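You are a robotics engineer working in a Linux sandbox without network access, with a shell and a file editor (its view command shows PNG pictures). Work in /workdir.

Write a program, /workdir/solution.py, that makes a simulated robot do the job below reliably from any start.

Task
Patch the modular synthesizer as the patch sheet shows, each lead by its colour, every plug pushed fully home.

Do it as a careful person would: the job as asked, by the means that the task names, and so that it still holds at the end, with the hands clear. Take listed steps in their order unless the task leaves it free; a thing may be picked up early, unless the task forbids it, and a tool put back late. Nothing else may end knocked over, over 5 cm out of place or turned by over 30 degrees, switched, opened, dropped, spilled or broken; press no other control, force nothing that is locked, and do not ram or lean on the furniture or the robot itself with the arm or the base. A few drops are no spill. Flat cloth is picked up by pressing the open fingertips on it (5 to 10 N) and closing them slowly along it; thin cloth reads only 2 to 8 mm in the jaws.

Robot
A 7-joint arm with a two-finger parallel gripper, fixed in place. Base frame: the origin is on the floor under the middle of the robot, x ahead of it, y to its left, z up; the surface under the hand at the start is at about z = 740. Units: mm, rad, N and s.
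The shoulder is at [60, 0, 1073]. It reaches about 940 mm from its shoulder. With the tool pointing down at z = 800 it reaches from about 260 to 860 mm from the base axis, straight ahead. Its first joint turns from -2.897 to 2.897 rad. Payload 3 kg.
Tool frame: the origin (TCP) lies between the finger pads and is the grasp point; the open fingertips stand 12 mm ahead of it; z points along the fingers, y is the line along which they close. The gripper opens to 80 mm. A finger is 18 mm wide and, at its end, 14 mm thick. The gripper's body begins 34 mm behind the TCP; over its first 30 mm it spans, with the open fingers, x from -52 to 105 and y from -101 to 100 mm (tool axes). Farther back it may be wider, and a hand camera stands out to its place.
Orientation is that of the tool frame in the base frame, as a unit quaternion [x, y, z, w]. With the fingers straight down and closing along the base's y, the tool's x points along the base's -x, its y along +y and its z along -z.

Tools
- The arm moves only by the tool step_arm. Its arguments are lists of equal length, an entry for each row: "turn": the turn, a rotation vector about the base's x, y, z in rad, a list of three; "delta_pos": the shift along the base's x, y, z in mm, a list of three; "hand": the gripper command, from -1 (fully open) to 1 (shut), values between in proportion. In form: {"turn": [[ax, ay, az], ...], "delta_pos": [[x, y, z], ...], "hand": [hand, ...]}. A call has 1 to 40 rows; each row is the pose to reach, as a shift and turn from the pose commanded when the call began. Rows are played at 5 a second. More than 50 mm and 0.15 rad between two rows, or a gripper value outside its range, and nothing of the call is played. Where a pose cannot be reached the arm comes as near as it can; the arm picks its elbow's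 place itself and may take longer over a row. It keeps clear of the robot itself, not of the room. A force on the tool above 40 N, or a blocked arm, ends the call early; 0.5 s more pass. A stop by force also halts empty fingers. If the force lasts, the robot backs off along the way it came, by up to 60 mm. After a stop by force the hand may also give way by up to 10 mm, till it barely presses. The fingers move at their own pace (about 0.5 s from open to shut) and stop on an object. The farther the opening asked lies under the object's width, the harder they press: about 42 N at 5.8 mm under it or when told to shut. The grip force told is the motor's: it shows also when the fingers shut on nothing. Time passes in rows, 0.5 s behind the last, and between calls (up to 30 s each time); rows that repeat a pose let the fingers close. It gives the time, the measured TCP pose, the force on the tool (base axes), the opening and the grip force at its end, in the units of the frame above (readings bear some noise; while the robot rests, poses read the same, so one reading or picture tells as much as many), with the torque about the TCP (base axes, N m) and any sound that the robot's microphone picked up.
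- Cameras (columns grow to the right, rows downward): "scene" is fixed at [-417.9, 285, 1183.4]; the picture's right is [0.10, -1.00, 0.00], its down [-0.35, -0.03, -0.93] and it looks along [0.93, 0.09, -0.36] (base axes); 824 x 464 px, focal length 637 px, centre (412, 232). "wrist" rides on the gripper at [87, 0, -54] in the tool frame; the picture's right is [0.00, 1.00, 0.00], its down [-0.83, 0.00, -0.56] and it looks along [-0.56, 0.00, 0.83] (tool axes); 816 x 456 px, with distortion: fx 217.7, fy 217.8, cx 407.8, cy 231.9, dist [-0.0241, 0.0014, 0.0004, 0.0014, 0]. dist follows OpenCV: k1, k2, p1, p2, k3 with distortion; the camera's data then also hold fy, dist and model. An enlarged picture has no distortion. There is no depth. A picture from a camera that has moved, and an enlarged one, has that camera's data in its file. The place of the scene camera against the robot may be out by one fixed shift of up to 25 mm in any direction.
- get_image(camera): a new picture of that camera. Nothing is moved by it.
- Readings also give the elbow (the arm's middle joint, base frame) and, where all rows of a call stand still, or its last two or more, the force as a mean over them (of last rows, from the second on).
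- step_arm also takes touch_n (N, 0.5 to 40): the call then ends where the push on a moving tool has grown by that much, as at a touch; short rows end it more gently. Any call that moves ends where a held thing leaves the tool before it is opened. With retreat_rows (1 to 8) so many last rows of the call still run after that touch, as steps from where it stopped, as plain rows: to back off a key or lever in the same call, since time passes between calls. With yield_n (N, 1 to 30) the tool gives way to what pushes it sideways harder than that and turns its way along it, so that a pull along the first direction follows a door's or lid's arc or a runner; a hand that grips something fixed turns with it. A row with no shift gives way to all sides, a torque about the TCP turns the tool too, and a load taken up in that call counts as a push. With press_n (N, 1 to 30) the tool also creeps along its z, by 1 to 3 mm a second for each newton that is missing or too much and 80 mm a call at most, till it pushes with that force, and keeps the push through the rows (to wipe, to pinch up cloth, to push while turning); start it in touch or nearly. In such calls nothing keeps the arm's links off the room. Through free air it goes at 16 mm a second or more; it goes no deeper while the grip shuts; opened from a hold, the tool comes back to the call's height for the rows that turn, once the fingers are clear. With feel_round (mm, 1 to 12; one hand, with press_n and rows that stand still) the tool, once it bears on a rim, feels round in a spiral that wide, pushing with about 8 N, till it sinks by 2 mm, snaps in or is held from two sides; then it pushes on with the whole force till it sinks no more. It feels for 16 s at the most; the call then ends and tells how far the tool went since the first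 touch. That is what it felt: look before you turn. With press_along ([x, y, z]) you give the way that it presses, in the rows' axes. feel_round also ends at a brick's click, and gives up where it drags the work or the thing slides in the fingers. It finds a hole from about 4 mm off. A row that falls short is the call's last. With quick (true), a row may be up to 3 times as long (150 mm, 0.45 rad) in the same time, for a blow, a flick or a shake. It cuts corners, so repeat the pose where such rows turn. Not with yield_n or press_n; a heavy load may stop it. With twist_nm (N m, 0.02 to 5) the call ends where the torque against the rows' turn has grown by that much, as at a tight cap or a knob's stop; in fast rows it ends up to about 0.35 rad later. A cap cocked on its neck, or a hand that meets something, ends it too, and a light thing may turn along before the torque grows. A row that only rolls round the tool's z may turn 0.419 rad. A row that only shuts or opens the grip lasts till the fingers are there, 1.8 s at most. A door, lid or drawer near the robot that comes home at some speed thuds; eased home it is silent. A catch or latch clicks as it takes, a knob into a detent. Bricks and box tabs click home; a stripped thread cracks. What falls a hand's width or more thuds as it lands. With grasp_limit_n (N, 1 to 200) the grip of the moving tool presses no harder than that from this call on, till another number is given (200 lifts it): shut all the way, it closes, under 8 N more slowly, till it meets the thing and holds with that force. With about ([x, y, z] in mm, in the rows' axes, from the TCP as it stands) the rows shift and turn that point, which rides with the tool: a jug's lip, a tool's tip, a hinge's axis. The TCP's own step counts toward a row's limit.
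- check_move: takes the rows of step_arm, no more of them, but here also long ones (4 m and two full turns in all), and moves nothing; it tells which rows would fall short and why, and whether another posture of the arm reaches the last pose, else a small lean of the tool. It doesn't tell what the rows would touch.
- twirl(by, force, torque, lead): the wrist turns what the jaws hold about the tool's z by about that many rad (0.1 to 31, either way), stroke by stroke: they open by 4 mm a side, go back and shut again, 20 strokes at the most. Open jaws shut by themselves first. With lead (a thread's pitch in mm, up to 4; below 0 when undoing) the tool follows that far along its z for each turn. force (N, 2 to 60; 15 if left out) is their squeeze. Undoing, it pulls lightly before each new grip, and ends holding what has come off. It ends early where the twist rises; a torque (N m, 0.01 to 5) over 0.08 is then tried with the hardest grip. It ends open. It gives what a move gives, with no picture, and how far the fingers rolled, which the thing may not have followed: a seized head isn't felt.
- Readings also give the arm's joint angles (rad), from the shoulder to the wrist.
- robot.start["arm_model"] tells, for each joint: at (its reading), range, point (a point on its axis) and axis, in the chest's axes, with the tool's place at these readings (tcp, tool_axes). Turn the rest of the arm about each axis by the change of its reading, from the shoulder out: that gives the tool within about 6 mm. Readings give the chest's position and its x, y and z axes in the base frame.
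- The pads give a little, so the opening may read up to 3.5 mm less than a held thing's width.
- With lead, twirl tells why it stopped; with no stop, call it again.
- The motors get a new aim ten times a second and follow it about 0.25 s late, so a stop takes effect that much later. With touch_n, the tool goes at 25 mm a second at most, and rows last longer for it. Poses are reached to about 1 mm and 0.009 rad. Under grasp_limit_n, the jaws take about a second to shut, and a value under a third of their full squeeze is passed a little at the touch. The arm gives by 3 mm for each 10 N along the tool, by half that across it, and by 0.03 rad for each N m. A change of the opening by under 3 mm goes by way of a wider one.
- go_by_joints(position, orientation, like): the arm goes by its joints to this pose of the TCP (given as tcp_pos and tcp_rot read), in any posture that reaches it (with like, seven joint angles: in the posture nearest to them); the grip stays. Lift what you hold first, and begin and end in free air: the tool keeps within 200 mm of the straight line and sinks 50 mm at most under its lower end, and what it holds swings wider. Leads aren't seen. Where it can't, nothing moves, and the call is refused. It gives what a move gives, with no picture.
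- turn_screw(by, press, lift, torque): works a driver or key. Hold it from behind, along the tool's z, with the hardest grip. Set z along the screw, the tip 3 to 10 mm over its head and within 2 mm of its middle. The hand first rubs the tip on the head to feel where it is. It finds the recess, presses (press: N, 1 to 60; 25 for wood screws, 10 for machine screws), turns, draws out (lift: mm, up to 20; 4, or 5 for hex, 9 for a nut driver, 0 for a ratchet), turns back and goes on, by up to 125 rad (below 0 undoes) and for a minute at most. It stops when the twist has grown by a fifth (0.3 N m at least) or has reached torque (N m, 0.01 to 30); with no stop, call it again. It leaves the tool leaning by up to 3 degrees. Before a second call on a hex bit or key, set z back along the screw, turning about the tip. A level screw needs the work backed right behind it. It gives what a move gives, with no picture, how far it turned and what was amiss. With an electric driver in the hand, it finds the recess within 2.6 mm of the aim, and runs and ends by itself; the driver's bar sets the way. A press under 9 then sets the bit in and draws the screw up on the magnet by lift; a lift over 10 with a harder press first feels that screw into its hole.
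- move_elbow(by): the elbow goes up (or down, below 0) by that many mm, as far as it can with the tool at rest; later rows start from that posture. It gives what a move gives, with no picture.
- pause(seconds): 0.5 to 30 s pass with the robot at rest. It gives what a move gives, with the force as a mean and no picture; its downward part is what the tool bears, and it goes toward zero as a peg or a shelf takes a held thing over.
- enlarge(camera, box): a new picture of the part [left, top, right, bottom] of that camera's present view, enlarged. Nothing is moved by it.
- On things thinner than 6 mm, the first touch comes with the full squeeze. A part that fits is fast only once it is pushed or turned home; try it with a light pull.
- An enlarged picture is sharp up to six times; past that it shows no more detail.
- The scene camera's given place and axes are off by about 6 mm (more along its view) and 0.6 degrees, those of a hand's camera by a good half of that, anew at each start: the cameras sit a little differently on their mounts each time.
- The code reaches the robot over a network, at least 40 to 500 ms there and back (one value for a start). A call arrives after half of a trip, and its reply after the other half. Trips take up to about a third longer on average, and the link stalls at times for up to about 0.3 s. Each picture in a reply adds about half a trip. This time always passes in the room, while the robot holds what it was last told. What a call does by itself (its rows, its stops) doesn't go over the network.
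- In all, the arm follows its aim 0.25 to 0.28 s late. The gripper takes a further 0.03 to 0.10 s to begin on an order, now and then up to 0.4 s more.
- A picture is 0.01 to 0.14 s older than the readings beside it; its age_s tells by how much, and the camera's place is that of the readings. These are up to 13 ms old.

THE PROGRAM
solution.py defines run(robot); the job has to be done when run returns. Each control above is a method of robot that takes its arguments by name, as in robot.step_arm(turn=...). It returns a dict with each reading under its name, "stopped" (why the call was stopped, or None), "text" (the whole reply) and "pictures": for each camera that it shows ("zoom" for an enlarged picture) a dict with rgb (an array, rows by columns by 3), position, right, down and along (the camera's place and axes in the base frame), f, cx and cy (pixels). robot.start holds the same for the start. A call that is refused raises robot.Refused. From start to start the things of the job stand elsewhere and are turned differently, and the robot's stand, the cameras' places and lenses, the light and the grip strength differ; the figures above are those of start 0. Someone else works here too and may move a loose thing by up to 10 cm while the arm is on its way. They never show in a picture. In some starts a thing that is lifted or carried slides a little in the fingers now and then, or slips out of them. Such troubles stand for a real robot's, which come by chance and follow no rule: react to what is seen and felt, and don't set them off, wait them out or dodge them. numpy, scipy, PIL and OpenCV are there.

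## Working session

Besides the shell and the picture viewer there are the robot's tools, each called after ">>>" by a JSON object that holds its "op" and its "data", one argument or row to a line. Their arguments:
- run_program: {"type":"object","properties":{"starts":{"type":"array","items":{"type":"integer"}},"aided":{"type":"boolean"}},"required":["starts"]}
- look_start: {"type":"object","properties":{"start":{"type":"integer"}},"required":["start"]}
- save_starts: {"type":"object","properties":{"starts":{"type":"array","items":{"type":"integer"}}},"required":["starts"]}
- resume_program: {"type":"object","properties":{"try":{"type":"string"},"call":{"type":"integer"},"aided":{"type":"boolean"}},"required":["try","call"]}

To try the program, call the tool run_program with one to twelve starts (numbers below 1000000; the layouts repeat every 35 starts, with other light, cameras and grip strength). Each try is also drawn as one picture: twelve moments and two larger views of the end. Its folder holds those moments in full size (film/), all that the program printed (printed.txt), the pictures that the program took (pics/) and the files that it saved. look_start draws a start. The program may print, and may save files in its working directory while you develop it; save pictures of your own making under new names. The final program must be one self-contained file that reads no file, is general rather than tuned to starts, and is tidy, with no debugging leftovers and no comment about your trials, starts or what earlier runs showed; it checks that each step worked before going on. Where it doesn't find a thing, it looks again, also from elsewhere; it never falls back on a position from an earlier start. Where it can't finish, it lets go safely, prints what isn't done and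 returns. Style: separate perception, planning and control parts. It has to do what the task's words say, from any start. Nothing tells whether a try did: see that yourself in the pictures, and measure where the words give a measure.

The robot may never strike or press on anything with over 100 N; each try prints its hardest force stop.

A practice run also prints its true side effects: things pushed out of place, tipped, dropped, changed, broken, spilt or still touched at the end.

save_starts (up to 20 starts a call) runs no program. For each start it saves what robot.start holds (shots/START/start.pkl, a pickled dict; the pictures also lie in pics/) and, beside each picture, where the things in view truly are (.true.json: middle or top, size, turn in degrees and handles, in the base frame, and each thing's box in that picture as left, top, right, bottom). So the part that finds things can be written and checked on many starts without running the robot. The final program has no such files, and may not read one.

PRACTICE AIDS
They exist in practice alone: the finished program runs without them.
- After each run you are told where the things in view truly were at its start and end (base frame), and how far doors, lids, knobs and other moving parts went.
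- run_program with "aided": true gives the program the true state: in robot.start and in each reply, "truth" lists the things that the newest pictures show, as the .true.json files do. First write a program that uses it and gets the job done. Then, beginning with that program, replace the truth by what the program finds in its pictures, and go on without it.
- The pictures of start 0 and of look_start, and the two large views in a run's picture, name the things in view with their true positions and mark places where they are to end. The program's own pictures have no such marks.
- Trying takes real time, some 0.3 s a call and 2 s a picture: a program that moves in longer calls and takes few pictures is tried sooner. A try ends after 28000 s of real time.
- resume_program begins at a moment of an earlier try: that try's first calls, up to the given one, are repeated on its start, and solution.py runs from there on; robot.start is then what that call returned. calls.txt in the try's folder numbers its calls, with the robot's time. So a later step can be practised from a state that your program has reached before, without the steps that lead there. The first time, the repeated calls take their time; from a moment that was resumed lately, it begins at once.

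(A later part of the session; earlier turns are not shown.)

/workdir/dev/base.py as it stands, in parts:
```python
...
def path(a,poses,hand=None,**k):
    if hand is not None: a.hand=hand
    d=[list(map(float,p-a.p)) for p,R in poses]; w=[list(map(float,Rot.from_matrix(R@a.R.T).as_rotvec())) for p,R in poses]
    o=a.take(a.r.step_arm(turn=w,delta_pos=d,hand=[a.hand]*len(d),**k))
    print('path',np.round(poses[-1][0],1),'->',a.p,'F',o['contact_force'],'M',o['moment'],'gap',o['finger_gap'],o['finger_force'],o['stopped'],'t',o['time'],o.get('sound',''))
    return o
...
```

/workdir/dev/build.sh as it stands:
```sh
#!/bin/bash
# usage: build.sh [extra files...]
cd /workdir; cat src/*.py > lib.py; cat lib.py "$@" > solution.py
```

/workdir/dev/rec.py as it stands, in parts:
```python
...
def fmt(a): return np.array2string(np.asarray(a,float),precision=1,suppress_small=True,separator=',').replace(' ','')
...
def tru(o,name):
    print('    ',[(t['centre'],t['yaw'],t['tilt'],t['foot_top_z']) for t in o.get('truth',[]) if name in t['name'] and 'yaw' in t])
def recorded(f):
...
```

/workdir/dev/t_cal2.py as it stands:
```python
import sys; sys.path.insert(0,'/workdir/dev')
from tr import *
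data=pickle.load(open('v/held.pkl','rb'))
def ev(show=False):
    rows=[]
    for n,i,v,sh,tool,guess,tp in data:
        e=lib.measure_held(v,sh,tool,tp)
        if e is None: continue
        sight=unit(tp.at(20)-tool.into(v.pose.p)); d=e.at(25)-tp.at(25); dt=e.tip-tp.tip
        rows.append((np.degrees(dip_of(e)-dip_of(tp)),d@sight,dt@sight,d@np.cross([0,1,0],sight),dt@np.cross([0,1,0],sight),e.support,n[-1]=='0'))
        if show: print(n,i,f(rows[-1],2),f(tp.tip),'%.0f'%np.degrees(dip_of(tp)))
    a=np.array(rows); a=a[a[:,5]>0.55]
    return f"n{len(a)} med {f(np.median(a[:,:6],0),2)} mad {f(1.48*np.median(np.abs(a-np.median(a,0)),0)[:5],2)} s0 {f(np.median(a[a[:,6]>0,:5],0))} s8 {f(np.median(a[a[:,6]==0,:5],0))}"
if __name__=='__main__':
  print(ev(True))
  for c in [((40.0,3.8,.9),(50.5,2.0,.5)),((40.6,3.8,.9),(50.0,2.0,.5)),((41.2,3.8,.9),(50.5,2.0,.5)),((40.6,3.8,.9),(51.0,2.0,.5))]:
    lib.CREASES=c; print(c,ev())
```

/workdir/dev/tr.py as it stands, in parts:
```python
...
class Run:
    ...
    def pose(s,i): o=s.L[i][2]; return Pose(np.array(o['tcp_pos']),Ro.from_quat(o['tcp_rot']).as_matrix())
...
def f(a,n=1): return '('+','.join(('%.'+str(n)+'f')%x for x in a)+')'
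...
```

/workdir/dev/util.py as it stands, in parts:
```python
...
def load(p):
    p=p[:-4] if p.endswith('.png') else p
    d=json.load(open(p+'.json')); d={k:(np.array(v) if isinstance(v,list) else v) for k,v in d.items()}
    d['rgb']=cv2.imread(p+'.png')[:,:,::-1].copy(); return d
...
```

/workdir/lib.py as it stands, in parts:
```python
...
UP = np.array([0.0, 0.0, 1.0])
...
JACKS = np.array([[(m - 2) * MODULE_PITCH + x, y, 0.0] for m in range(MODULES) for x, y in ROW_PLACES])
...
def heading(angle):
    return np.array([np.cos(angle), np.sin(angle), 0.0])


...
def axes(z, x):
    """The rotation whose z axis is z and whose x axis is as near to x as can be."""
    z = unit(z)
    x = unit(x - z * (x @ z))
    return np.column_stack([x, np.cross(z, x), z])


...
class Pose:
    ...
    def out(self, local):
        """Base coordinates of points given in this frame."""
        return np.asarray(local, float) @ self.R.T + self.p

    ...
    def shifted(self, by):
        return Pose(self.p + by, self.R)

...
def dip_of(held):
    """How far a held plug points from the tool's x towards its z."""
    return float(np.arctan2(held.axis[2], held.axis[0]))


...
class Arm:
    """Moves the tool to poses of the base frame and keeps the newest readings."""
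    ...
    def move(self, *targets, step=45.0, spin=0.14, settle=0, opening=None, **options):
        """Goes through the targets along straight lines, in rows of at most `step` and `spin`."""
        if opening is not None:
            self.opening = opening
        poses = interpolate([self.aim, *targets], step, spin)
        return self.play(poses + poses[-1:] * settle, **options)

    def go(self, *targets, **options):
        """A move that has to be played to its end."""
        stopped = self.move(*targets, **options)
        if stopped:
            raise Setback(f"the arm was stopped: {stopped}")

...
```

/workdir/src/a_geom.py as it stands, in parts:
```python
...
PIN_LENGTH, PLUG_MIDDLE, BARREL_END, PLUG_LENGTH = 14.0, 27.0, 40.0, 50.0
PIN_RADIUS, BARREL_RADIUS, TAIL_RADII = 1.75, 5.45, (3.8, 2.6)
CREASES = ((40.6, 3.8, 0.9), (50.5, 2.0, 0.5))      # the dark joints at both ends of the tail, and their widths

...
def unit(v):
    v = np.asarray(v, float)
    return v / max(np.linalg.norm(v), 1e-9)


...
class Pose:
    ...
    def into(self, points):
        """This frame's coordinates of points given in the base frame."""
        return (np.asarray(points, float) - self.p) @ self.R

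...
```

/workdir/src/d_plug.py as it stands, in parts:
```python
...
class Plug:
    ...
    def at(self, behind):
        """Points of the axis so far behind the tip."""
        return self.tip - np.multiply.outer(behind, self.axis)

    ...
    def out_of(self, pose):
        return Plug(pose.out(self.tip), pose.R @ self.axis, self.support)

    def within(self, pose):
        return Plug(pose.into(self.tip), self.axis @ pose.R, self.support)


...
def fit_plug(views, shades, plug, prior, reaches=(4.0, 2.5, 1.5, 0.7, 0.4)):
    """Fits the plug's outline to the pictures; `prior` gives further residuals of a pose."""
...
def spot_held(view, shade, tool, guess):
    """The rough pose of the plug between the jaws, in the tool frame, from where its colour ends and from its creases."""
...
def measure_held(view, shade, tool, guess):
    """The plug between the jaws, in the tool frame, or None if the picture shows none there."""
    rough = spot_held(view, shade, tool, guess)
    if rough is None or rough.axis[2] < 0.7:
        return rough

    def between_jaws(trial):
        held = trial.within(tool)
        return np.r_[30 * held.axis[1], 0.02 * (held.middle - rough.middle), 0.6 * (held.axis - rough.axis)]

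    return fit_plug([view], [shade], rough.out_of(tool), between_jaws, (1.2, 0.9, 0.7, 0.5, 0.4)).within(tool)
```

```bash
cd /workdir && cat > dev/t_cal3.py <<'E'
from t_cal2 import *
for R in (5.45,5.35):
  for c1 in (40.0,40.2,40.4):
    for c2 in (49.8,50.1,50.4):
      lib.BARREL_RADIUS=R; lib.CREASES=((c1,3.8,.9),(c2,2.0,.5)); print(R,c1,c2,ev(),flush=True)
E
cd dev && (cd .. && time python3 dev/t_cal3.py)
```

```text
5.45 40.0 49.8 n52 med (0.34,-0.10,0.04,-0.68,-0.50,0.77) mad (1.69,1.45,0.99,0.73,0.66) s0 (-0.6,0.4,0.4,-1.1,-0.8) s8 (1.0,-0.9,-0.5,0.1,-0.1)
5.45 40.0 50.1 n53 med (0.29,0.35,0.51,-0.65,-0.40,0.77) mad (1.55,1.13,0.88,0.74,0.77) s0 (-0.4,0.8,0.8,-1.0,-0.9) s8 (0.4,0.3,0.5,0.2,0.1)
5.45 40.0 50.4 n54 med (0.08,1.34,1.41,-0.63,-0.41,0.77) mad (1.42,1.10,0.79,0.79,0.93) s0 (-0.1,1.6,1.4,-1.0,-1.0) s8 (0.3,1.2,1.4,0.2,0.2)
5.45 40.2 49.8 n52 med (-0.10,0.57,0.29,-0.66,-0.47,0.74) mad (2.07,1.66,1.16,0.72,0.72) s0 (-0.2,0.7,0.4,-1.1,-0.9) s8 (0.6,-0.5,-0.1,0.2,-0.1)
5.45 40.2 50.1 n53 med (0.99,-0.21,0.18,-0.64,-0.59,0.77) mad (1.64,1.27,1.12,0.72,0.71) s0 (-0.1,0.4,0.5,-1.0,-1.0) s8 (1.7,-0.6,-0.2,0.2,-0.2)
5.45 40.2 50.4 n53 med (1.01,0.58,0.88,-0.59,-0.54,0.77) mad (1.61,1.06,0.78,0.71,0.86) s0 (0.3,0.8,1.1,-1.0,-1.1) s8 (1.3,0.4,0.8,0.2,-0.0)
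5.45 40.4 49.8 n51 med (0.11,0.75,0.76,-0.68,-0.57,0.73) mad (2.34,1.75,1.44,0.72,0.83) s0 (-0.3,0.7,0.8,-1.0,-1.0) s8 (0.5,1.1,0.7,0.3,0.0)
5.45 40.4 50.1 n52 med (1.45,-0.11,0.34,-0.59,-0.59,0.76) mad (1.95,1.55,0.90,0.73,0.52) s0 (0.3,0.5,0.5,-1.0,-1.0) s8 (2.5,-0.8,-0.1,0.2,-0.3)
5.45 40.4 50.4 n53 med (1.50,0.03,0.55,-0.57,-0.70,0.76) mad (1.58,1.21,0.87,0.74,0.79) s0 (1.3,0.4,0.8,-1.0,-1.2) s8 (2.2,-0.2,0.3,0.2,-0.3)
5.35 40.0 49.8 n52 med (1.07,-1.54,-1.02,-0.60,-0.67,0.79) mad (1.53,1.36,0.98,0.69,0.73) s0 (0.6,-1.3,-0.9,-1.0,-0.9) s8 (1.6,-1.6,-1.1,0.2,-0.2)
5.35 40.0 50.1 n54 med (0.64,-0.49,-0.19,-0.56,-0.47,0.78) mad (1.69,1.25,0.97,0.75,0.88) s0 (0.5,-0.5,-0.3,-1.0,-1.1) s8 (0.9,-0.5,-0.2,0.2,0.0)
5.35 40.0 50.4 n55 med (0.74,0.58,0.62,-0.54,-0.64,0.77) mad (1.39,1.21,0.88,0.84,0.99) s0 (0.7,0.1,0.4,-0.9,-1.1) s8 (0.7,0.7,0.8,0.3,0.1)
5.35 40.2 49.8 n53 med (1.64,-1.43,-0.89,-0.55,-0.67,0.75) mad (1.86,1.27,0.95,0.74,0.62) s0 (0.6,-1.2,-0.8,-1.0,-1.1) s8 (2.3,-1.6,-1.0,0.2,-0.3)
5.35 40.2 50.1 n53 med (1.82,-1.11,-0.69,-0.57,-0.62,0.77) mad (1.69,1.44,1.03,0.71,0.74) s0 (1.3,-1.0,-0.5,-0.9,-1.1) s8 (2.1,-1.1,-0.7,0.2,-0.2)
5.35 40.2 50.4 n54 med (1.60,-0.40,0.11,-0.51,-0.76,0.76) mad (1.29,1.06,0.86,0.74,0.91) s0 (1.3,-0.4,0.1,-0.9,-1.3) s8 (1.8,-0.2,0.3,0.3,-0.1)
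5.35 40.4 49.8 n52 med (1.77,-1.51,-0.78,-0.57,-0.80,0.75) mad (2.06,1.74,0.97,0.74,0.76) s0 (1.2,-1.5,-0.8,-1.0,-1.4) s8 (2.7,-1.6,-0.7,0.3,-0.5)
5.35 40.4 50.1 n52 med (2.51,-1.73,-0.79,-0.52,-0.95,0.75) mad (1.60,1.31,0.97,0.75,0.76) s0 (2.1,-1.4,-0.6,-0.9,-1.2) s8 (3.3,-2.1,-1.0,0.3,-0.5)
5.35 40.4 50.4 n53 med (2.45,-0.96,-0.34,-0.50,-0.88,0.77) mad (1.49,1.34,0.96,0.73,0.83) s0 (2.1,-0.9,-0.4,-0.9,-1.4) s8 (2.8,-1.0,-0.3,0.3,-0.4)
real	2m12.821s
user	2m5.331s
sys	0m8.092s
```

```bash
cd /workdir && python3 - <<'E'
import pickle,collections
for n in ('013_start0','013_start8','012_start0','012_start8'):
    L=pickle.load(open(f'runs/{n}/log.pkl','rb'))
    keys=collections.Counter(k for _,_,o,_ in L for k in o)
    if n=='013_start0': print(keys)
    print([(i,o['heard']) for i,(_,_,o,_) in enumerate(L) if o.get('heard')])
    print(collections.Counter(str(o.get('stopped'))[:200].split(':')[-1][:90] for _,_,o,_ in L).most_common(6))
L=pickle.load(open(f'runs/013_start0/log.pkl','rb'))
print(L[44][2]['text'])
E
```

```text
Counter({'stopped': 478, 'text': 478, 'truth': 478, 'pictures': 478, 'time': 330, 'tcp_pos': 330, 'tcp_rot': 330, 'contact_force': 330, 'moment': 330, 'finger_gap': 330, 'finger_force': 330, 'joint angles': 330, 'elbow': 330, 'chest position': 330, 'chest axes': 330, "joints allow a turn about the tool's z of": 329, 'mean force': 121, 'taken': 29, 'stopped in row 8': 14, 'heard': 13, 'stopped in row 7': 12, 'stopped in row 5': 7, '1.88 times; it has an f, cx and cy of its own': 6, 'stopped in row 9': 6, 'the tool went since the first touch': 6, 'stopped in row 3': 6, '2.91 times; it has an f, cx and cy of its own': 4, '1.90 times; it has an f, cx and cy of its own': 4, 'stopped in row 6': 4, '2.82 times; it has an f, cx and cy of its own': 3, '2.92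 times; it has an f, cx and cy of its own': 3, '2.98 times; it has an f, cx and cy of its own': 3, '3.00 times; it has an f, cx and cy of its own': 3, 'stopped in row 4': 3, '2.73 times; it has an f, cx and cy of its own': 3, '2.99 times; it has an f, cx and cy of its own': 3, '2.94 times; it has an f, cx and cy of its own': 3, '3.06 times; it has an f, cx and cy of its own': 3, '2.52 times; it has an f, cx and cy of its own': 2, '1.89 times; it has an f, cx and cy of its own': 2, '2.86 times; it has an f, cx and cy of its own': 2, '2.71 times; it has an f, cx and cy of its own': 2, '1.91 times; it has an f, cx and cy of its own': 2, '2.68 times; it has an f, cx and cy of its own': 2, '3.11 times; it has an f, cx and cy of its own': 2, '1.86 times; it has an f, cx and cy of its own': 2, '3.10 times; it has an f, cx and cy of its own': 2, '2.69 times; it has an f, cx and cy of its own': 2, '2.90 times; it has an f, cx and cy of its own': 2, '1.87 times; it has an f, cx and cy of its own': 2, '3.34 times; it has an f, cx and cy of its own': 2, '3.13 times; it has an f, cx and cy of its own': 2, '2.89 times; it has an f, cx and cy of its own': 2, '3.57 times; it has an f, cx and cy of its own': 2, '3.38 times; it has an f, cx and cy of its own': 2, '1.85 times; it has an f, cx and cy of its own': 2, '2.84 times; it has an f, cx and cy of its own': 2, 'arm_model': 1, '2.41 times; it has an f, cx and cy of its own': 1, '2.42 times; it has an f, cx and cy of its own': 1, '2.35 times; it has an f, cx and cy of its own': 1, '3.05 times; it has an f, cx and cy of its own': 1, '3.41 times; it has an f, cx and cy of its own': 1, '3.39 times; it has an f, cx and cy of its own': 1, '3.37 times; it has an f, cx and cy of its own': 1, '3.27 times; it has an f, cx and cy of its own': 1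, '3.22 times; it has an f, cx and cy of its own': 1, '3.02 times; it has an f, cx and cy of its own': 1, '3.36 times; it has an f, cx and cy of its own': 1, '3.42 times; it has an f, cx and cy of its own': 1, '1.84 times; it has an f, cx and cy of its own': 1, '4.68 times; it has an f, cx and cy of its own': 1, '1.92 times; it has an f, cx and cy of its own': 1, '2.95 times; it has an f, cx and cy of its own': 1, '4.64 times; it has an f, cx and cy of its own': 1, '4.11 times; it has an f, cx and cy of its own': 1, '2.97 times; it has an f, cx and cy of its own': 1, '3.51 times; it has an f, cx and cy of its own': 1, '3.04 times; it has an f, cx and cy of its own': 1, '3.43 times; it has an f, cx and cy of its own': 1, '1.64 times; it has an f, cx and cy of its own': 1, '1.58 times; it has an f, cx and cy of its own': 1, '4.35 times; it has an f, cx and cy of its own': 1, '1.93 times; it has an f, cx and cy of its own': 1, '3.16 times; it has an f, cx and cy of its own': 1, '3.15 times; it has an f, cx and cy of its own': 1, '2.53 times; it has an f, cx and cy of its own': 1, '1.83 times; it has an f, cx and cy of its own': 1, '2.75 times; it has an f, cx and cy of its own': 1, '2.93 times; it has an f, cx and cy of its own': 1, '3.18 times; it has an f, cx and cy of its own': 1, '2.77 times; it has an f, cx and cy of its own': 1, '2.48 times; it has an f, cx and cy of its own': 1, '3.93 times; it has an f, cx and cy of its own': 1, '4.15 times; it has an f, cx and cy of its own': 1, '2.67 times; it has an f, cx and cy of its own': 1, '3.48 times; it has an f, cx and cy of its own': 1, '3.96 times; it has an f, cx and cy of its own': 1, '2.80 times; it has an f, cx and cy of its own': 1, '3.24 times; it has an f, cx and cy of its own': 1, '4.78 times; it has an f, cx and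 cy of its own': 1})
[(44, 'snap'), (82, 'snap'), (114, 'snap'), (146, 'snap'), (172, 'snap'), (196, 'pop'), (212, 'snap'), (245, 'snap'), (276, 'snap'), (300, 'pop'), (311, 'snap'), (343, 'snap'), (441, 'snap')]
[('None', 426), (' the force on the tool changed by as much as was asked; the commanded pose now lies on the', 47), (' it sank and bears again, or is held from two sides; the commanded pose is now the measure', 5)]
[(49, 'snap'), (99, 'snap'), (209, 'snap'), (239, 'snap'), (271, 'snap'), (297, 'snap'), (325, 'pop'), (341, 'snap'), (367, 'snap'), (398, 'snap'), (435, 'snap')]
[('None', 436), (' the force on the tool changed by as much as was asked; the commanded pose now lies on the', 47)]
[(46, 'snap'), (74, 'snap'), (207, 'snap')]
[('None', 236), (' the force on the tool changed by as much as was asked; the commanded pose now lies on the', 25), (' it sank and bears again, or is held from two sides; the commanded pose is now the measure', 1)]
[(69, 'snap'), (97, 'thud'), (129, 'thud'), (165, 'snap')]
[('None', 194), (' the force on the tool changed by as much as was asked; the commanded pose now lies on the', 15), (' it sank and bears again, or is held from two sides; the commanded pose is now the measure', 2), (' the force on the tool passed its limit at 40 N (the readings are from after the stop); th', 1)]
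time: 71.0
tcp_pos: [394.2, 465.3, 820.3]
tcp_rot: [0.911, -0.411, -0.033, -0.016]
contact_force: [-0.8, -1.6, 0.5]
moment: [-0.01, 0.02, -0.02]
finger_gap: 9.9
finger_force: 42.0
joint angles: [0.26, 0.6, 0.653, 2.119, -0.525, 0.579, -1.021]
elbow: [269.4, 105.6, 1297.2]
joints allow a turn about the tool's z of: [4.189, -2.967]
chest position: [0.1, -0.3, 1073.0]
chest axes: [[1.0, 0.0, 0.0], [0.0, 1.0, 0.0001], [0.0, -0.0001, 1.0]]
heard: snap
stopped in row 9: the force on the tool changed by as much as was asked; the commanded pose now lies on the row's line, as far along as the tool got
```

```bash
cd /workdir && cp -r src /tmp/src_013 && python3 - <<'E'
import re
def sub(path,a,b):
    s=open(path).read(); assert s.count(a)==1,(path,a,s.count(a)); open(path,'w').write(s.replace(a,b))
sub('src/a_geom.py','CREASES = ((40.6, 3.8, 0.9), (50.5, 2.0, 0.5))      # the dark joints at both ends of the tail, and their widths',
 'CREASES = ((BARREL_END, 3.8, 0.9), (PLUG_LENGTH, 2.0, 0.5))     # the dark joints at both ends of the tail: place, radius, width')
sub('src/d_plug.py','''    rough = spot_held(view, shade, tool, guess)
    if rough is None or rough.axis[2] < 0.7:
        return rough

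    def between_jaws(trial):
        held = trial.within(tool)
        return np.r_[30 * held.axis[1], 0.02 * (held.middle - rough.middle), 0.6 * (held.axis - rough.axis)]

    return fit_plug([view], [shade], rough.out_of(tool), between_jaws, (1.2, 0.9, 0.7, 0.5, 0.4)).within(tool)
''','''    def refined(rough):
        def between_jaws(trial):
            held = trial.within(tool)
            return np.r_[30 * held.axis[1], 0.02 * (held.middle - rough.middle), 0.6 * (held.axis - rough.axis)]

        if rough.axis[2] < 0.7:
            return Plug(rough.tip, rough.axis, 0.4)
        return fit_plug([view], [shade], rough.out_of(tool), between_jaws, (1.2, 0.9, 0.7, 0.5, 0.4)).within(tool)

    spotted = spot_held(view, shade, tool, guess)
    options = [refined(spotted)] if spotted else []
    if guess.axis[2] >= 0.7:
        options.append(refined(guess))
    return max((plug for plug in options if plug.support > 0.25), key=lambda plug: plug.support, default=None)
''')
E
python3 - <<'E'
import sys; sys.path.insert(0,'/workdir/dev')
import os; os.system('cd /workdir; dev/build.sh')
from tr import *
data=pickle.load(open('/workdir/v/held.pkl','rb'))
prev=None
for n,i,v,sh,tool,guess,tp in data:
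    if prev and prev[0]==n and i-prev[1]<7: guess=prev[2]
    e=lib.measure_held(v,sh,tool,guess)
    sight=unit(tp.at(20)-tool.into(v.pose.p))
    if e is None: print(n,i,None); continue
    print(n,i,'dip %.1f'%np.degrees(dip_of(e)-dip_of(tp)),'tip',f(e.tip-tp.tip),'s%.2f'%e.support, 'guess s%.2f'%guess.support)
    if e.support>0.5 or not prev or i-prev[1]>=7: prev=(n,i,e)
    else: prev=(n,i,guess)
E
```

```text
012_start0 39 dip -0.6 tip (-0.4,1.5,0.2) s0.84 guess s0.00
012_start0 43 dip 1.2 tip (-0.4,1.4,-0.8) s0.85 guess s0.84
012_start0 71 dip 0.7 tip (-1.5,1.0,-0.1) s0.83 guess s0.00
012_start0 147 dip -0.6 tip (-1.5,1.0,0.8) s0.73 guess s0.00
012_start0 151 dip 0.9 tip (-0.7,1.3,-0.4) s0.80 guess s0.73
012_start0 176 dip -1.8 tip (-1.4,0.7,1.4) s0.84 guess s0.00
012_start0 200 dip -1.7 tip (-1.0,1.0,0.7) s0.84 guess s0.00
012_start0 204 dip -1.6 tip (-0.9,1.0,0.6) s0.85 guess s0.84
012_start0 243 dip -2.1 tip (-1.5,1.1,1.5) s0.90 guess s0.00
012_start0 247 dip -0.7 tip (-2.0,0.9,1.2) s0.91 guess s0.90
012_start8 39 dip -0.9 tip (0.4,-1.1,-0.4) s0.65 guess s0.00
012_start8 43 dip -1.3 tip (0.8,-1.0,-0.5) s0.64 guess s0.65
012_start8 62 dip 1.0 tip (-0.9,-0.6,0.1) s0.71 guess s0.00
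012_start8 66 dip -1.1 tip (0.3,-0.6,0.4) s0.71 guess s0.71
012_start8 157 dip 1.3 tip (-0.7,-0.6,0.0) s0.80 guess s0.00
012_start8 161 dip 1.7 tip (-0.6,-0.5,-0.3) s0.76 guess s0.80
013_start0 41 dip -4.1 tip (1.2,0.9,-0.8) s0.86 guess s0.00
013_start0 73 dip 1.4 tip (-1.3,1.2,-0.9) s0.79 guess s0.00
013_start0 78 dip 1.9 tip (-1.2,1.2,-1.3) s0.75 guess s0.79
013_start0 105 dip 1.5 tip (-1.0,0.9,-1.3) s0.79 guess s0.00
013_start0 110 dip 1.3 tip (-1.1,1.1,-1.2) s0.90 guess s0.79
013_start0 143 dip -1.1 tip (-1.4,0.8,-0.1) s0.89 guess s0.00
013_start0 169 dip 1.0 tip (-1.0,0.8,-0.8) s0.86 guess s0.00
013_start0 204 dip 0.6 tip (-1.2,1.1,-0.6) s0.77 guess s0.00
013_start0 209 dip 1.7 tip (-0.7,1.1,-1.5) s0.69 guess s0.77
013_start0 236 dip -0.0 tip (-1.3,1.2,-0.2) s0.92 guess s0.00
013_start0 241 dip 0.1 tip (-1.5,1.1,-0.1) s0.80 guess s0.92
013_start0 268 dip 0.7 tip (-0.0,0.9,-1.6) s0.74 guess s0.00
013_start0 273 dip 1.5 tip (-0.7,0.9,-1.5) s0.71 guess s0.74
013_start0 308 dip -4.7 tip (1.0,1.3,-0.5) s0.75 guess s0.00
013_start0 334 dip -1.2 tip (-1.9,1.2,0.9) s0.79 guess s0.00
013_start0 339 dip -1.2 tip (-2.5,0.8,1.2) s0.76 guess s0.79
013_start0 366 dip -1.4 tip (-1.6,0.8,0.3) s0.83 guess s0.00
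013_start0 406 dip -1.6 tip (-2.0,1.1,1.1) s0.73 guess s0.00
013_start0 411 dip -2.7 tip (-1.9,0.7,1.6) s0.60 guess s0.73
013_start0 414 dip -0.8 tip (-1.4,1.0,0.2) s0.90 guess s0.60
013_start0 417 dip -1.6 tip (-2.9,1.1,1.7) s0.64 guess s0.90
013_start0 422 dip -1.8 tip (-2.9,1.2,1.9) s0.57 guess s0.64
013_start0 428 dip 47.0 tip (-32.4,0.8,-3.7) s0.47 guess s0.57
013_start0 431 dip -2.1 tip (0.8,1.2,-1.5) s0.55 guess s0.57
013_start0 438 dip 0.4 tip (-0.7,0.8,-0.9) s0.69 guess s0.00
013_start8 41 dip 0.6 tip (-0.2,-0.9,0.0) s0.74 guess s0.00
013_start8 46 dip 2.0 tip (0.4,-0.8,-0.8) s0.68 guess s0.74
013_start8 91 dip -13.5 tip (-0.5,-0.6,3.5) s0.50 guess s0.00
013_start8 96 dip -0.7 tip (-0.4,-0.6,0.6) s0.52 guess s0.50
013_start8 150 dip -0.6 tip (-0.7,-0.5,0.8) s0.80 guess s0.00
013_start8 155 dip 0.9 tip (-0.3,-0.4,-0.0) s0.68 guess s0.80
013_start8 206 dip 2.0 tip (0.2,-0.5,-0.2) s0.79 guess s0.00
013_start8 236 dip 2.1 tip (0.1,-0.6,-0.5) s0.89 guess s0.00
013_start8 268 dip -0.3 tip (-0.6,-0.5,0.7) s0.74 guess s0.00
013_start8 294 dip 0.4 tip (1.2,-0.8,-0.6) s0.77 guess s0.00
013_start8 333 dip 1.9 tip (0.6,-0.7,-0.6) s0.74 guess s0.00
013_start8 338 dip 2.3 tip (0.4,-0.9,-0.7) s0.64 guess s0.74
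013_start8 364 dip 0.3 tip (-0.9,-0.6,0.8) s0.78 guess s0.00
013_start8 390 dip 1.0 tip (0.2,-0.8,0.2) s0.71 guess s0.00
013_start8 395 dip 0.3 tip (0.1,-0.6,0.6) s0.74 guess s0.71
013_start8 427 dip 0.4 tip (-0.6,-0.4,0.5) s0.84 guess s0.00
013_start8 432 dip -0.8 tip (-0.2,-0.4,0.9) s0.65 guess s0.84
```

```bash
cd /workdir && cat > dev/t_z.py <<'E'
import sys; sys.path.insert(0,'/workdir/dev')
from tr import *
for n in sys.argv[1:]:
    r=Run(n); P=r.panel; hist={}
    for i,(_,k,o,_) in enumerate(r.L):
        for t in o.get('truth',[]):
            if 'plug' in t['name']:
                l=P.into(t['centre']); j=int(np.argmin(np.linalg.norm(JACKS[:,:2]-l[:2],axis=1)))
                if np.linalg.norm(JACKS[j,:2]-l[:2])<4 and 8<l[2]<20:
                    h=hist.setdefault(j,[]); v=(t['centre'][2],t['tilt'],t.get('foot_top_z'))
                    if not h or h[-1][1][0]!=v[0] or h[-1][1][2]!=v[2]: h.append((i,v))
    for j,h in hist.items(): print(j,' '.join(f"{i}:{v[0]:.0f}/t{v[1]}/{v[2]}" for i,v in h).replace('.0','')[:400])
E
python3 dev/t_z.py 013_start8 013_start0; python3 - <<'E'
import pickle
L=pickle.load(open('/workdir/runs/013_start8/log.pkl','rb'))
print([t for t in L[-1][2]['truth'] if 'plug' in t['name']][0]); print([t for t in L[-1][2]['truth'] if 'synth' in t['name']][0])
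E
```

```text
0 48:808/t3/[783, 834] 49:803/t3/[778, 828]
3 98:809/t3/[784, 835] 99:803/t3/[778, 829] 101:803/t0/[778, 828]
6 208:809/t3/[784, 834] 209:803/t1/[778, 828]
1 238:809/t4/[784, 834] 239:803/t3/[778, 829] 241:803/t2/[778, 828] 457:804/t1/[779, 829]
9 270:808/t1/[783, 833] 271:803/t1/[778, 828] 470:803/t2/[778, 829] 472:803/t2/[778, 828]
12 296:808/t3/[783, 833] 297:803/t2/[778, 829] 340:809/t4/[784, 835] 341:803/t2/[778, 828]
8 366:808/t3/[783, 834] 367:803/t3/[778, 829] 369:803/t2/[778, 828]
13 397:808/t3/[783, 834] 398:803/t4/[778, 829] 400:803/t2/[778, 828]
11 434:808/t1/[783, 833] 435:803/t1/[778, 828] 477:803/t3/[778, 829] 478:803/t2/[778, 828]
0 43:808/t2/[783, 834] 44:803/t3/[778, 829] 46:803/t2/[778, 828]
3 81:809/t5/[783, 834] 82:803/t4/[778, 829] 113:803/t1/[778, 828]
5 113:808/t3/[782, 833] 114:803/t3/[778, 828]
6 145:808/t2/[782, 833] 146:803/t1/[778, 828]
1 171:808/t2/[782, 833] 172:803/t2/[778, 828] 212:803/t1/[778, 829] 213:803/t1/[778, 828]
9 244:807/t3/[782, 833] 245:803/t1/[778, 828]
12 275:808/t2/[783, 833] 276:803/t1/[778, 828] 310:808/t2/[783, 833] 311:803/t1/[778, 828]
8 342:807/t0/[782, 832] 343:803/t0/[778, 828]
13 368:808/t1/[783, 833] 369:807/t0/[782, 832]
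11 419:810/t6/[784, 835] 440:808/t2/[783, 833] 441:803/t2/[778, 828]
{'name': 'blue patch plug', 'centre': [461.0, 223.0, 803.0], 'size': [11.0, 11.0, 50.0], 'yaw': -76.0, 'tilt': 0, 'foot_top_z': [778.0, 828.0]}
{'name': 'modular synthesizer', 'centre': [513.0, 157.0, 768.0], 'size': [358.0, 146.0, 56.0], 'yaw': -43.0, 'tilt': 0, 'foot_top_z': [740.0, 796.0]}
```

```bash
cd /workdir && python3 dev/calls.py 013_start8 453-462 236-243 | cut -c1-200; python3 - <<'E'
import pickle
L=pickle.load(open('/workdir/runs/013_start8/log.pkl','rb'))
for i in list(range(238,245))+list(range(452,483)):
    print(i,[(t['centre'],t['tilt'],t['foot_top_z']) for t in L[i][2]['truth'] if t['name']=='green patch plug' and t['centre'][0]<450])
E
```

```text
453 t857 r14 d(-205,3,-81) h0.50  -> (-115.5,-40.6,81.7) y-90 z(0,-0) F(-0,-1,1) g20.5/0  
454 enlarge
455 t862 r17 d(1,22,-55) h0.50 touch=6.0 -> (-114.5,-17.5,28.4) y-90 z(0,-0) F(-0,-0,-0) g20.5/0  |g(-2.1,1.2,17.1)t1 z803
456 t863 r1 d(0,0,0) h1.00 lim=200.0 -> (-114.8,-17.4,28.4) y-90 z(0,-0) F(-0,-0,-0) g9.6/28  |g(-2.7,0.2,17.1)t1 z803
457 t865 r8 d(0,0,-15) h1.00 touch=20.0 -> (-115.3,-16.8,24.7) y-90 z(0,-0) F(-1,-1,-0) g10.3/28 stopped in row 7:  |g(-1.4,0.4,12.4)t1 z804
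458 t866 r1 d(0,0,0) h1.00  -> (-115.3,-16.8,24.7) y-90 z(0,-0) F(-1,-1,1) g10.3/28  |g(-1.4,0.4,12.4)t1 z804
459 t872 r1 d(0,0,0) h0.50  -> (-115.1,-17.8,26.0) y-90 z(0,-0) F(-0,0,-1) g20.1/0  |g(-2.4,0.6,13.7)t1 z804
460 t874 r6 d(-0,-30,70) h0.50  -> (-114.1,-47.1,96.8) y-90 z(0,-0) F(0,-1,0) g20.1/0  
461 t877 r10 d(164,36,-11) h0.50  -> (50.5,-11.9,86.7) y-90 z(0,-0) F(0,-0,1) g20.1/0  
462 enlarge

236 enlarge
237 t438 r2 d(-6,1,-12) h1.00  -> (-121.5,-15.4,44.8) y-1 z(2,-0) F(-0,-0,1) g10.4/28  |g(4.0,-0.2,13.7)t4 z823
238 t441 r7 d(0,0,-19) h1.00 touch=7.0 -> (-121.4,-15.2,30.9) y-1 z(2,-0) F(0,-0,-2) g10.4/28 stopped in row 7:  |g(3.9,-0.0,13.7)t4 z809
239 t443 r11 d(0,0,-21) h1.00 touch=20.0 -> (-120.7,-14.8,25.2) y-1 z(2,-0) F(2,-1,1) g10.4/28 heard: snap stopped in row 7:  |g(3.9,-0.3,14.0)t3 z803
240 t444 r1 d(0,0,0) h1.00  -> (-120.8,-14.8,25.2) y-1 z(2,-0) F(4,-2,1) g10.4/28  |g(4.0,-0.3,14.1)t4 z803
241 t445 r1 d(0,0,0) h0.50  -> (-120.7,-14.8,25.3) y-1 z(2,-1) F(0,-0,-0) g20.4/0  |g(4.7,0.5,14.2)t2 z803
242 t448 r6 d(30,-0,70) h0.50  -> (-92.5,-16.2,95.1) y-1 z(3,-0) F(1,1,-0) g20.4/0  
243 t452 r16 d(-60,-55,105) h0.45  -> (-151.1,-70.5,201.5) y-91 z(-0,-0) F(0,1,0) g21.7/0  

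238 [([388.0, 102.0, 747.0], 98, [736.0, 758.0]), ([417.0, 225.0, 809.0], 4, [784.0, 834.0])]
239 [([388.0, 103.0, 748.0], 99, [736.0, 759.0]), ([418.0, 225.0, 803.0], 3, [778.0, 829.0])]
240 [([388.0, 103.0, 748.0], 99, [736.0, 759.0]), ([418.0, 225.0, 803.0], 4, [778.0, 829.0])]
241 [([388.0, 102.0, 748.0], 99, [736.0, 759.0]), ([418.0, 224.0, 803.0], 2, [778.0, 828.0])]
242 [([390.0, 102.0, 746.0], 90, [738.0, 753.0]), ([418.0, 224.0, 803.0], 2, [778.0, 828.0])]
243 [([390.0, 102.0, 746.0], 90, [738.0, 753.0]), ([418.0, 224.0, 803.0], 2, [778.0, 828.0])]
244 [([390.0, 102.0, 746.0], 90, [738.0, 753.0]), ([418.0, 224.0, 803.0], 2, [778.0, 828.0])]
452 [([418.0, 224.0, 803.0], 0, [778.0, 828.0])]
453 [([418.0, 224.0, 803.0], 0, [778.0, 828.0])]
454 [([418.0, 224.0, 803.0], 0, [778.0, 828.0])]
455 [([418.0, 224.0, 803.0], 1, [778.0, 828.0])]
456 [([419.0, 224.0, 803.0], 1, [778.0, 828.0])]
457 [([418.0, 224.0, 804.0], 1, [779.0, 829.0])]
458 [([418.0, 224.0, 804.0], 1, [779.0, 829.0])]
459 [([418.0, 224.0, 804.0], 1, [779.0, 829.0])]
460 [([418.0, 224.0, 804.0], 1, [779.0, 829.0])]
461 [([418.0, 224.0, 804.0], 1, [779.0, 829.0])]
462 [([418.0, 224.0, 804.0], 1, [779.0, 829.0])]
463 [([418.0, 224.0, 804.0], 1, [779.0, 829.0])]
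464 [([418.0, 224.0, 804.0], 1, [779.0, 829.0])]
465 [([418.0, 224.0, 804.0], 1, [779.0, 829.0])]
466 [([418.0, 224.0, 804.0], 1, [779.0, 829.0])]
467 [([418.0, 224.0, 804.0], 1, [779.0, 829.0])]
468 [([418.0, 224.0, 804.0], 1, [779.0, 829.0])]
469 [([418.0, 224.0, 804.0], 1, [779.0, 829.0])]
470 [([418.0, 224.0, 804.0], 1, [779.0, 829.0])]
471 [([418.0, 224.0, 804.0], 1, [779.0, 829.0])]
472 [([418.0, 224.0, 804.0], 1, [779.0, 829.0])]
473 [([418.0, 224.0, 804.0], 1, [779.0, 829.0])]
474 [([418.0, 224.0, 804.0], 1, [779.0, 829.0])]
475 [([418.0, 224.0, 804.0], 1, [779.0, 829.0])]
476 [([418.0, 224.0, 804.0], 1, [779.0, 829.0])]
477 [([418.0, 224.0, 804.0], 1, [779.0, 829.0])]
478 [([418.0, 224.0, 804.0], 0, [779.0, 829.0])]
479 [([418.0, 224.0, 804.0], 0, [779.0, 829.0])]
480 [([418.0, 224.0, 804.0], 0, [779.0, 829.0])]
481 [([418.0, 224.0, 804.0], 0, [779.0, 829.0])]
482 [([418.0, 224.0, 804.0], 0, [779.0, 829.0])]
```

```bash
cd /workdir && cat > dev/x_land.py <<'E'

def run(robot):
    arm=Arm(robot); rng=np.random.default_rng(1); tip=np.array([2.,0,41])
    for k in range(10):
        p=np.array([480,340,900.])+rng.uniform(-90,90,3)*[1,1,0]; R=axes(-UP,heading(rng.uniform(2.2,5.8)))
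        pose=Pose(p,R)
        arm.go(pose.shifted(UP*90),step=35); arm.go(pose.shifted(UP*14+rng.normal(0,2,3)*[1,1,0]),step=35,settle=1)
        miss=lambda:(pose.out(tip)-arm.pose.out(tip))
        arm.go(pose.shifted(UP*9),pose.shifted(UP*5),settle=1); out=[fmt(miss())]
        for _ in range(3):
            m=miss()*[1,1,0]
            if np.linalg.norm(m)<0.45: break
            arm.go(arm.aim.shifted(m-UP*1.0),settle=1); out.append(fmt(miss()))
        t=arm.reading['time']
        arm.move(Pose(np.r_[arm.aim.p[:2],p[2]-1],R),step=3,touch_n=13); out.append('=> '+fmt(miss()))
        print(*out,arm.reading['time'])
    arm.go(Pose(np.array([600,200,1000.]),axes(-UP,heading(np.pi))))
    print(arm.move(Pose(np.array([1000,200,1000.]),axes(-UP,heading(np.pi))))); print(arm.reading['text']); print(arm.aim.p)
    print(arm.move(arm.aim.shifted(np.array([-100,0,0.])))); print(arm.reading['text']); print(arm.aim.p)
E
dev/build.sh dev/rec.py dev/x_land.py
```

```text
(no output)
```

>>> {"op": "run_program", "data": {
  "starts": [0,8],
  "aided": true
}}

```text
start 0: the program ran to its end; ended at 100 s after 65 calls; force stops 0; side effects: none; picture: runs/014_start0/film.png
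truly, at the start (base frame, mm): blue patch lead middle [252.0, 509.0, 742.0]; blue patch plug middle [164.0, 437.0, 745.0], turned -39.0 degrees; blue patch plug middle [199.0, 408.0, 745.0], turned -39.0 degrees; red patch lead middle [399.0, 659.0, 742.0]; red patch plug middle [311.0, 587.0, 746.0], turned -39.0 degrees; red patch plug middle [347.0, 558.0, 745.0], turned -39.0 degrees; green patch lead middle [408.0, 180.0, 742.0]; green patch plug middle [274.0, 320.0, 745.0], turned -139.0 degrees; green patch plug middle [542.0, 41.0, 745.0], turned -139.0 degrees; orange patch lead middle [694.0, 238.0, 742.0]; orange patch plug middle [605.0, 168.0, 745.0], turned -41.0 degrees; orange patch plug middle [640.0, 138.0, 745.0], turned -41.0 degrees; purple patch lead middle [777.0, 253.0, 742.0]; purple patch plug middle [722.0, 154.0, 745.0], turned -17.0 degrees; purple patch plug middle [766.0, 140.0, 745.0], turned -17.0 degrees; modular synthesizer middle [484.0, 342.0, 768.0], turned -49.0 degrees
truly, at the end (base frame, mm): blue patch lead middle [252.0, 509.0, 742.0]; blue patch plug middle [164.0, 437.0, 745.0], turned -39.0 degrees; blue patch plug middle [199.0, 408.0, 745.0], turned -39.0 degrees; red patch lead middle [399.0, 659.0, 742.0]; red patch plug middle [311.0, 587.0, 746.0], turned -39.0 degrees; red patch plug middle [347.0, 558.0, 745.0], turned -39.0 degrees; green patch lead middle [408.0, 180.0, 742.0]; green patch plug middle [274.0, 320.0, 745.0], turned -139.0 degrees; green patch plug middle [542.0, 41.0, 745.0], turned -139.0 degrees; orange patch lead middle [694.0, 238.0, 742.0]; orange patch plug middle [605.0, 168.0, 745.0], turned -41.0 degrees; orange patch plug middle [640.0, 138.0, 745.0], turned -41.0 degrees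; purple patch lead middle [777.0, 253.0, 742.0]; purple patch plug middle [722.0, 154.0, 745.0], turned -17.0 degrees; purple patch plug middle [766.0, 140.0, 745.0], turned -17.0 degrees; modular synthesizer middle [484.0, 342.0, 768.0], turned -49.0 degrees
[-0.6,0.,-5.9] [0.5,-1.,-4.9] [-0.5,-0.1,-3.9] [0.2,0.8,-2.9] => [0.3,0.8,0.8] 11.6
[0.6,-0.3,-5.1] [-0.5,-0.2,-4.1] [-0.6,-0.3,-3.2] [0.4,0.8,-2.1] => [0.5,0.7,1.] 20.7
[0.1,-0.2,-4.1] => [0.4,1.5,1.7] 27.5
[0.4,-0.3,-5.8] [-0.7,-0.6,-4.8] [0.2,0.6,-2.5] [0.4,-0.4,-1.7] => [0.2,0.5,1.4] 38.5
[0.5,-0.4,-5.6] [0.3,0.6,-4.7] [-0.3,-0.4,-2.4] [-0.4,0.8,-1.2] => [-0.3,0.7,2.2] 50.8
[-0.2,0.7,-5.3] [-0.3,-0.7,-3.8] [0.9,0.7,-2.8] [0.,-0.5,-2.] => [0.1,-0.5,1.5] 60.5
[-1.3,0.5,-5.2] [0.,-0.2,-3.8] => [1.,0.,1.2] 67.2
[-0.,1.7,-4.7] [0.3,-0.3,-3.8] => [0.4,-1.7,1.] 75.0
[-1.,-0.,-4.6] [1.1,-0.,-3.8] [-0.2,-0.,-2.7] => [0.,0.1,0.9] 83.7
[0.5,-0.3,-5.8] [-0.3,-0.4,-4.6] [-0.4,-0.3,-3.6] [0.7,0.9,-2.8] => [0.5,0.8,1.2] 93.0
None
time: 97.9
tcp_pos: [828.9, 200.1, 1001.8]
tcp_rot: [-0.001, 1.0, 0.003, 0.001]
contact_force: [0.1, -0.3, 0.5]
moment: [0.0, 0.0, 0.03]
finger_gap: 80.0
finger_force: 0.1
joint angles: [0.279, 1.082, -0.079, 0.546, 0.073, 1.511, 0.236]
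elbow: [365.5, 81.0, 1152.7]
out of reach, approached as far as the arm can: row 6 (row 6: the arm is stretched; short by 39.0 mm and 0.0 rad)
joints allow a turn about the tool's z of: [1.92, -3.84]
chest position: [0.1, -0.2, 1073.0]
chest axes: [[1.0, 0.0, 0.0], [0.0, 1.0, 0.0], [0.0, 0.0, 1.0]]
[1000.  200. 1000.]
None
time: 99.5
tcp_pos: [728.9, 199.8, 1000.5]
tcp_rot: [0.0, 1.0, 0.003, 0.003]
contact_force: [-0.5, 0.1, 0.0]
moment: [0.0, 0.01, 0.01]
finger_gap: 80.0
finger_force: 0.0
joint angles: [0.36, 0.522, -0.087, 1.517, 0.052, 1.098, 0.26]
elbow: [277.7, 73.6, 1306.5]
joints allow a turn about the tool's z of: [1.92, -4.189]
chest position: [0.1, -0.2, 1073.0]
chest axes: [[1.0, 0.0, 0.0], [0.0, 1.0, 0.0], [0.0, 0.0, 1.0]]
[ 900.  200. 1000.]

start 8: the program ran to its end; ended at 93 s after 57 calls; force stops 0; side effects: none; picture: runs/014_start8/film.png
truly, at the start (base frame, mm): blue patch lead middle [395.0, 511.0, 742.0]; blue patch plug middle [315.0, 431.0, 745.0], turned -33.0 degrees; blue patch plug middle [354.0, 405.0, 745.0], turned -33.0 degrees; red patch lead middle [360.0, 338.0, 742.0]; red patch plug middle [250.0, 312.0, 745.0], turned -65.0 degrees; red patch plug middle [269.0, 270.0, 745.0], turned -65.0 degrees; green patch lead middle [496.0, -17.0, 742.0]; green patch plug middle [364.0, 125.0, 745.0], turned -140.0 degrees; green patch plug middle [629.0, -158.0, 745.0], turned -140.0 degrees; orange patch lead middle [741.0, 25.0, 742.0]; orange patch plug middle [663.0, -57.0, 745.0], turned -55.0 degrees; purple patch lead middle [798.0, -36.0, 742.0]; purple patch plug middle [725.0, -123.0, 745.0], turned -28.0 degrees; purple patch plug middle [766.0, -144.0, 745.0], turned -28.0 degrees; modular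 synthesizer middle [513.0, 157.0, 768.0], turned -43.0 degrees; patch sheet middle [676.0, 337.0, 873.0], turned -43.0 degrees
truly, at the end (base frame, mm): blue patch lead middle [395.0, 511.0, 742.0]; blue patch plug middle [354.0, 405.0, 745.0], turned -33.0 degrees; red patch lead middle [360.0, 338.0, 742.0]; red patch plug middle [250.0, 312.0, 745.0], turned -65.0 degrees; red patch plug middle [269.0, 270.0, 745.0], turned -65.0 degrees; green patch lead middle [496.0, -17.0, 742.0]; green patch plug middle [364.0, 125.0, 745.0], turned -140.0 degrees; green patch plug middle [629.0, -158.0, 745.0], turned -140.0 degrees; orange patch lead middle [741.0, 25.0, 742.0]; orange patch plug middle [637.0, -19.0, 745.0], turned -55.0 degrees; orange patch plug middle [663.0, -57.0, 745.0], turned -55.0 degrees; purple patch lead middle [798.0, -36.0, 742.0]; purple patch plug middle [725.0, -123.0, 745.0], turned -28.0 degrees; purple patch plug middle [766.0, -144.0, 745.0], turned -28.0 degrees; patch sheet middle [682.0, 343.0, 873.0], turned -44.0 degrees; modular synthesizer middle [513.0, 157.0, 768.0], turned -43.0 degrees
[0.2,-0.2,-6.1] => [0.1,-0.6,1.1] 8.4
[0.9,0.,-5.] [-0.,0.2,-4.2] => [-0.3,-0.9,0.7] 15.7
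[-0.3,-0.2,-5.] => [0.3,-0.1,0.6] 22.6
[0.6,0.,-5.9] [0.4,-0.2,-4.9] [-0.3,0.2,-4.1] => [-0.4,0.2,0.3] 32.9
[-0.,0.8,-5.7] [0.6,-0.5,-4.6] [-0.3,0.,-3.3] => [-0.5,-0.9,0.9] 44.6
[-0.4,-0.1,-5.7] => [-0.3,0.2,0.7] 51.3
[-0.6,-0.4,-5.3] [0.9,0.2,-4.3] [-0.3,0.4,-3.6] [-0.7,-0.5,-2.4] => [-0.5,-0.5,1.] 60.4
[0.2,0.5,-5.6] [0.1,-0.4,-5.2] => [0.1,-0.1,1.2] 68.3
[-0.6,-0.2,-4.] [1.1,0.4,-4.1] [-0.4,-0.2,-2.9] => [-0.2,-0.3,0.6] 77.2
[0.,0.7,-5.7] [-0.5,-0.3,-4.] [0.6,0.2,-2.8] [0.4,0.5,-1.6] => [0.2,0.3,1.6] 86.8
None
time: 91.3
tcp_pos: [829.3, 198.3, 1001.0]
tcp_rot: [0.001, 1.0, 0.002, 0.0]
contact_force: [-0.4, -0.9, 0.2]
moment: [-0.01, 0.02, 0.04]
finger_gap: 80.1
finger_force: 0.2
joint angles: [0.312, 1.112, -0.202, 0.504, 0.185, 1.534, 0.216]
elbow: [369.0, 78.3, 1140.1]
out of reach, approached as far as the arm can: row 6 (row 6: the arm is stretched; short by 36.0 mm and 0.0 rad)
joints allow a turn about the tool's z of: [1.92, -3.84]
chest position: [-0.1, 0.1, 1072.9]
chest axes: [[1.0, 0.0, 0.0], [0.0, 1.0, 0.0], [0.0, 0.0, 1.0]]
[1000.  200. 1000.]
None
time: 93.2
tcp_pos: [731.2, 200.4, 999.9]
tcp_rot: [0.001, 1.0, 0.002, 0.001]
contact_force: [-1.0, -0.4, 0.2]
moment: [-0.02, 0.0, 0.01]
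finger_gap: 80.1
finger_force: 0.1
joint angles: [0.541, 0.553, -0.318, 1.497, 0.187, 1.119, 0.188]
elbow: [272.7, 98.3, 1300.3]
joints allow a turn about the tool's z of: [2.094, -4.014]
chest position: [-0.2, 0.1, 1072.9]
chest axes: [[1.0, 0.0, 0.0], [0.0, 1.0, 0.0], [0.0, 0.0, 1.0]]
[ 900.  200. 1000.]
```

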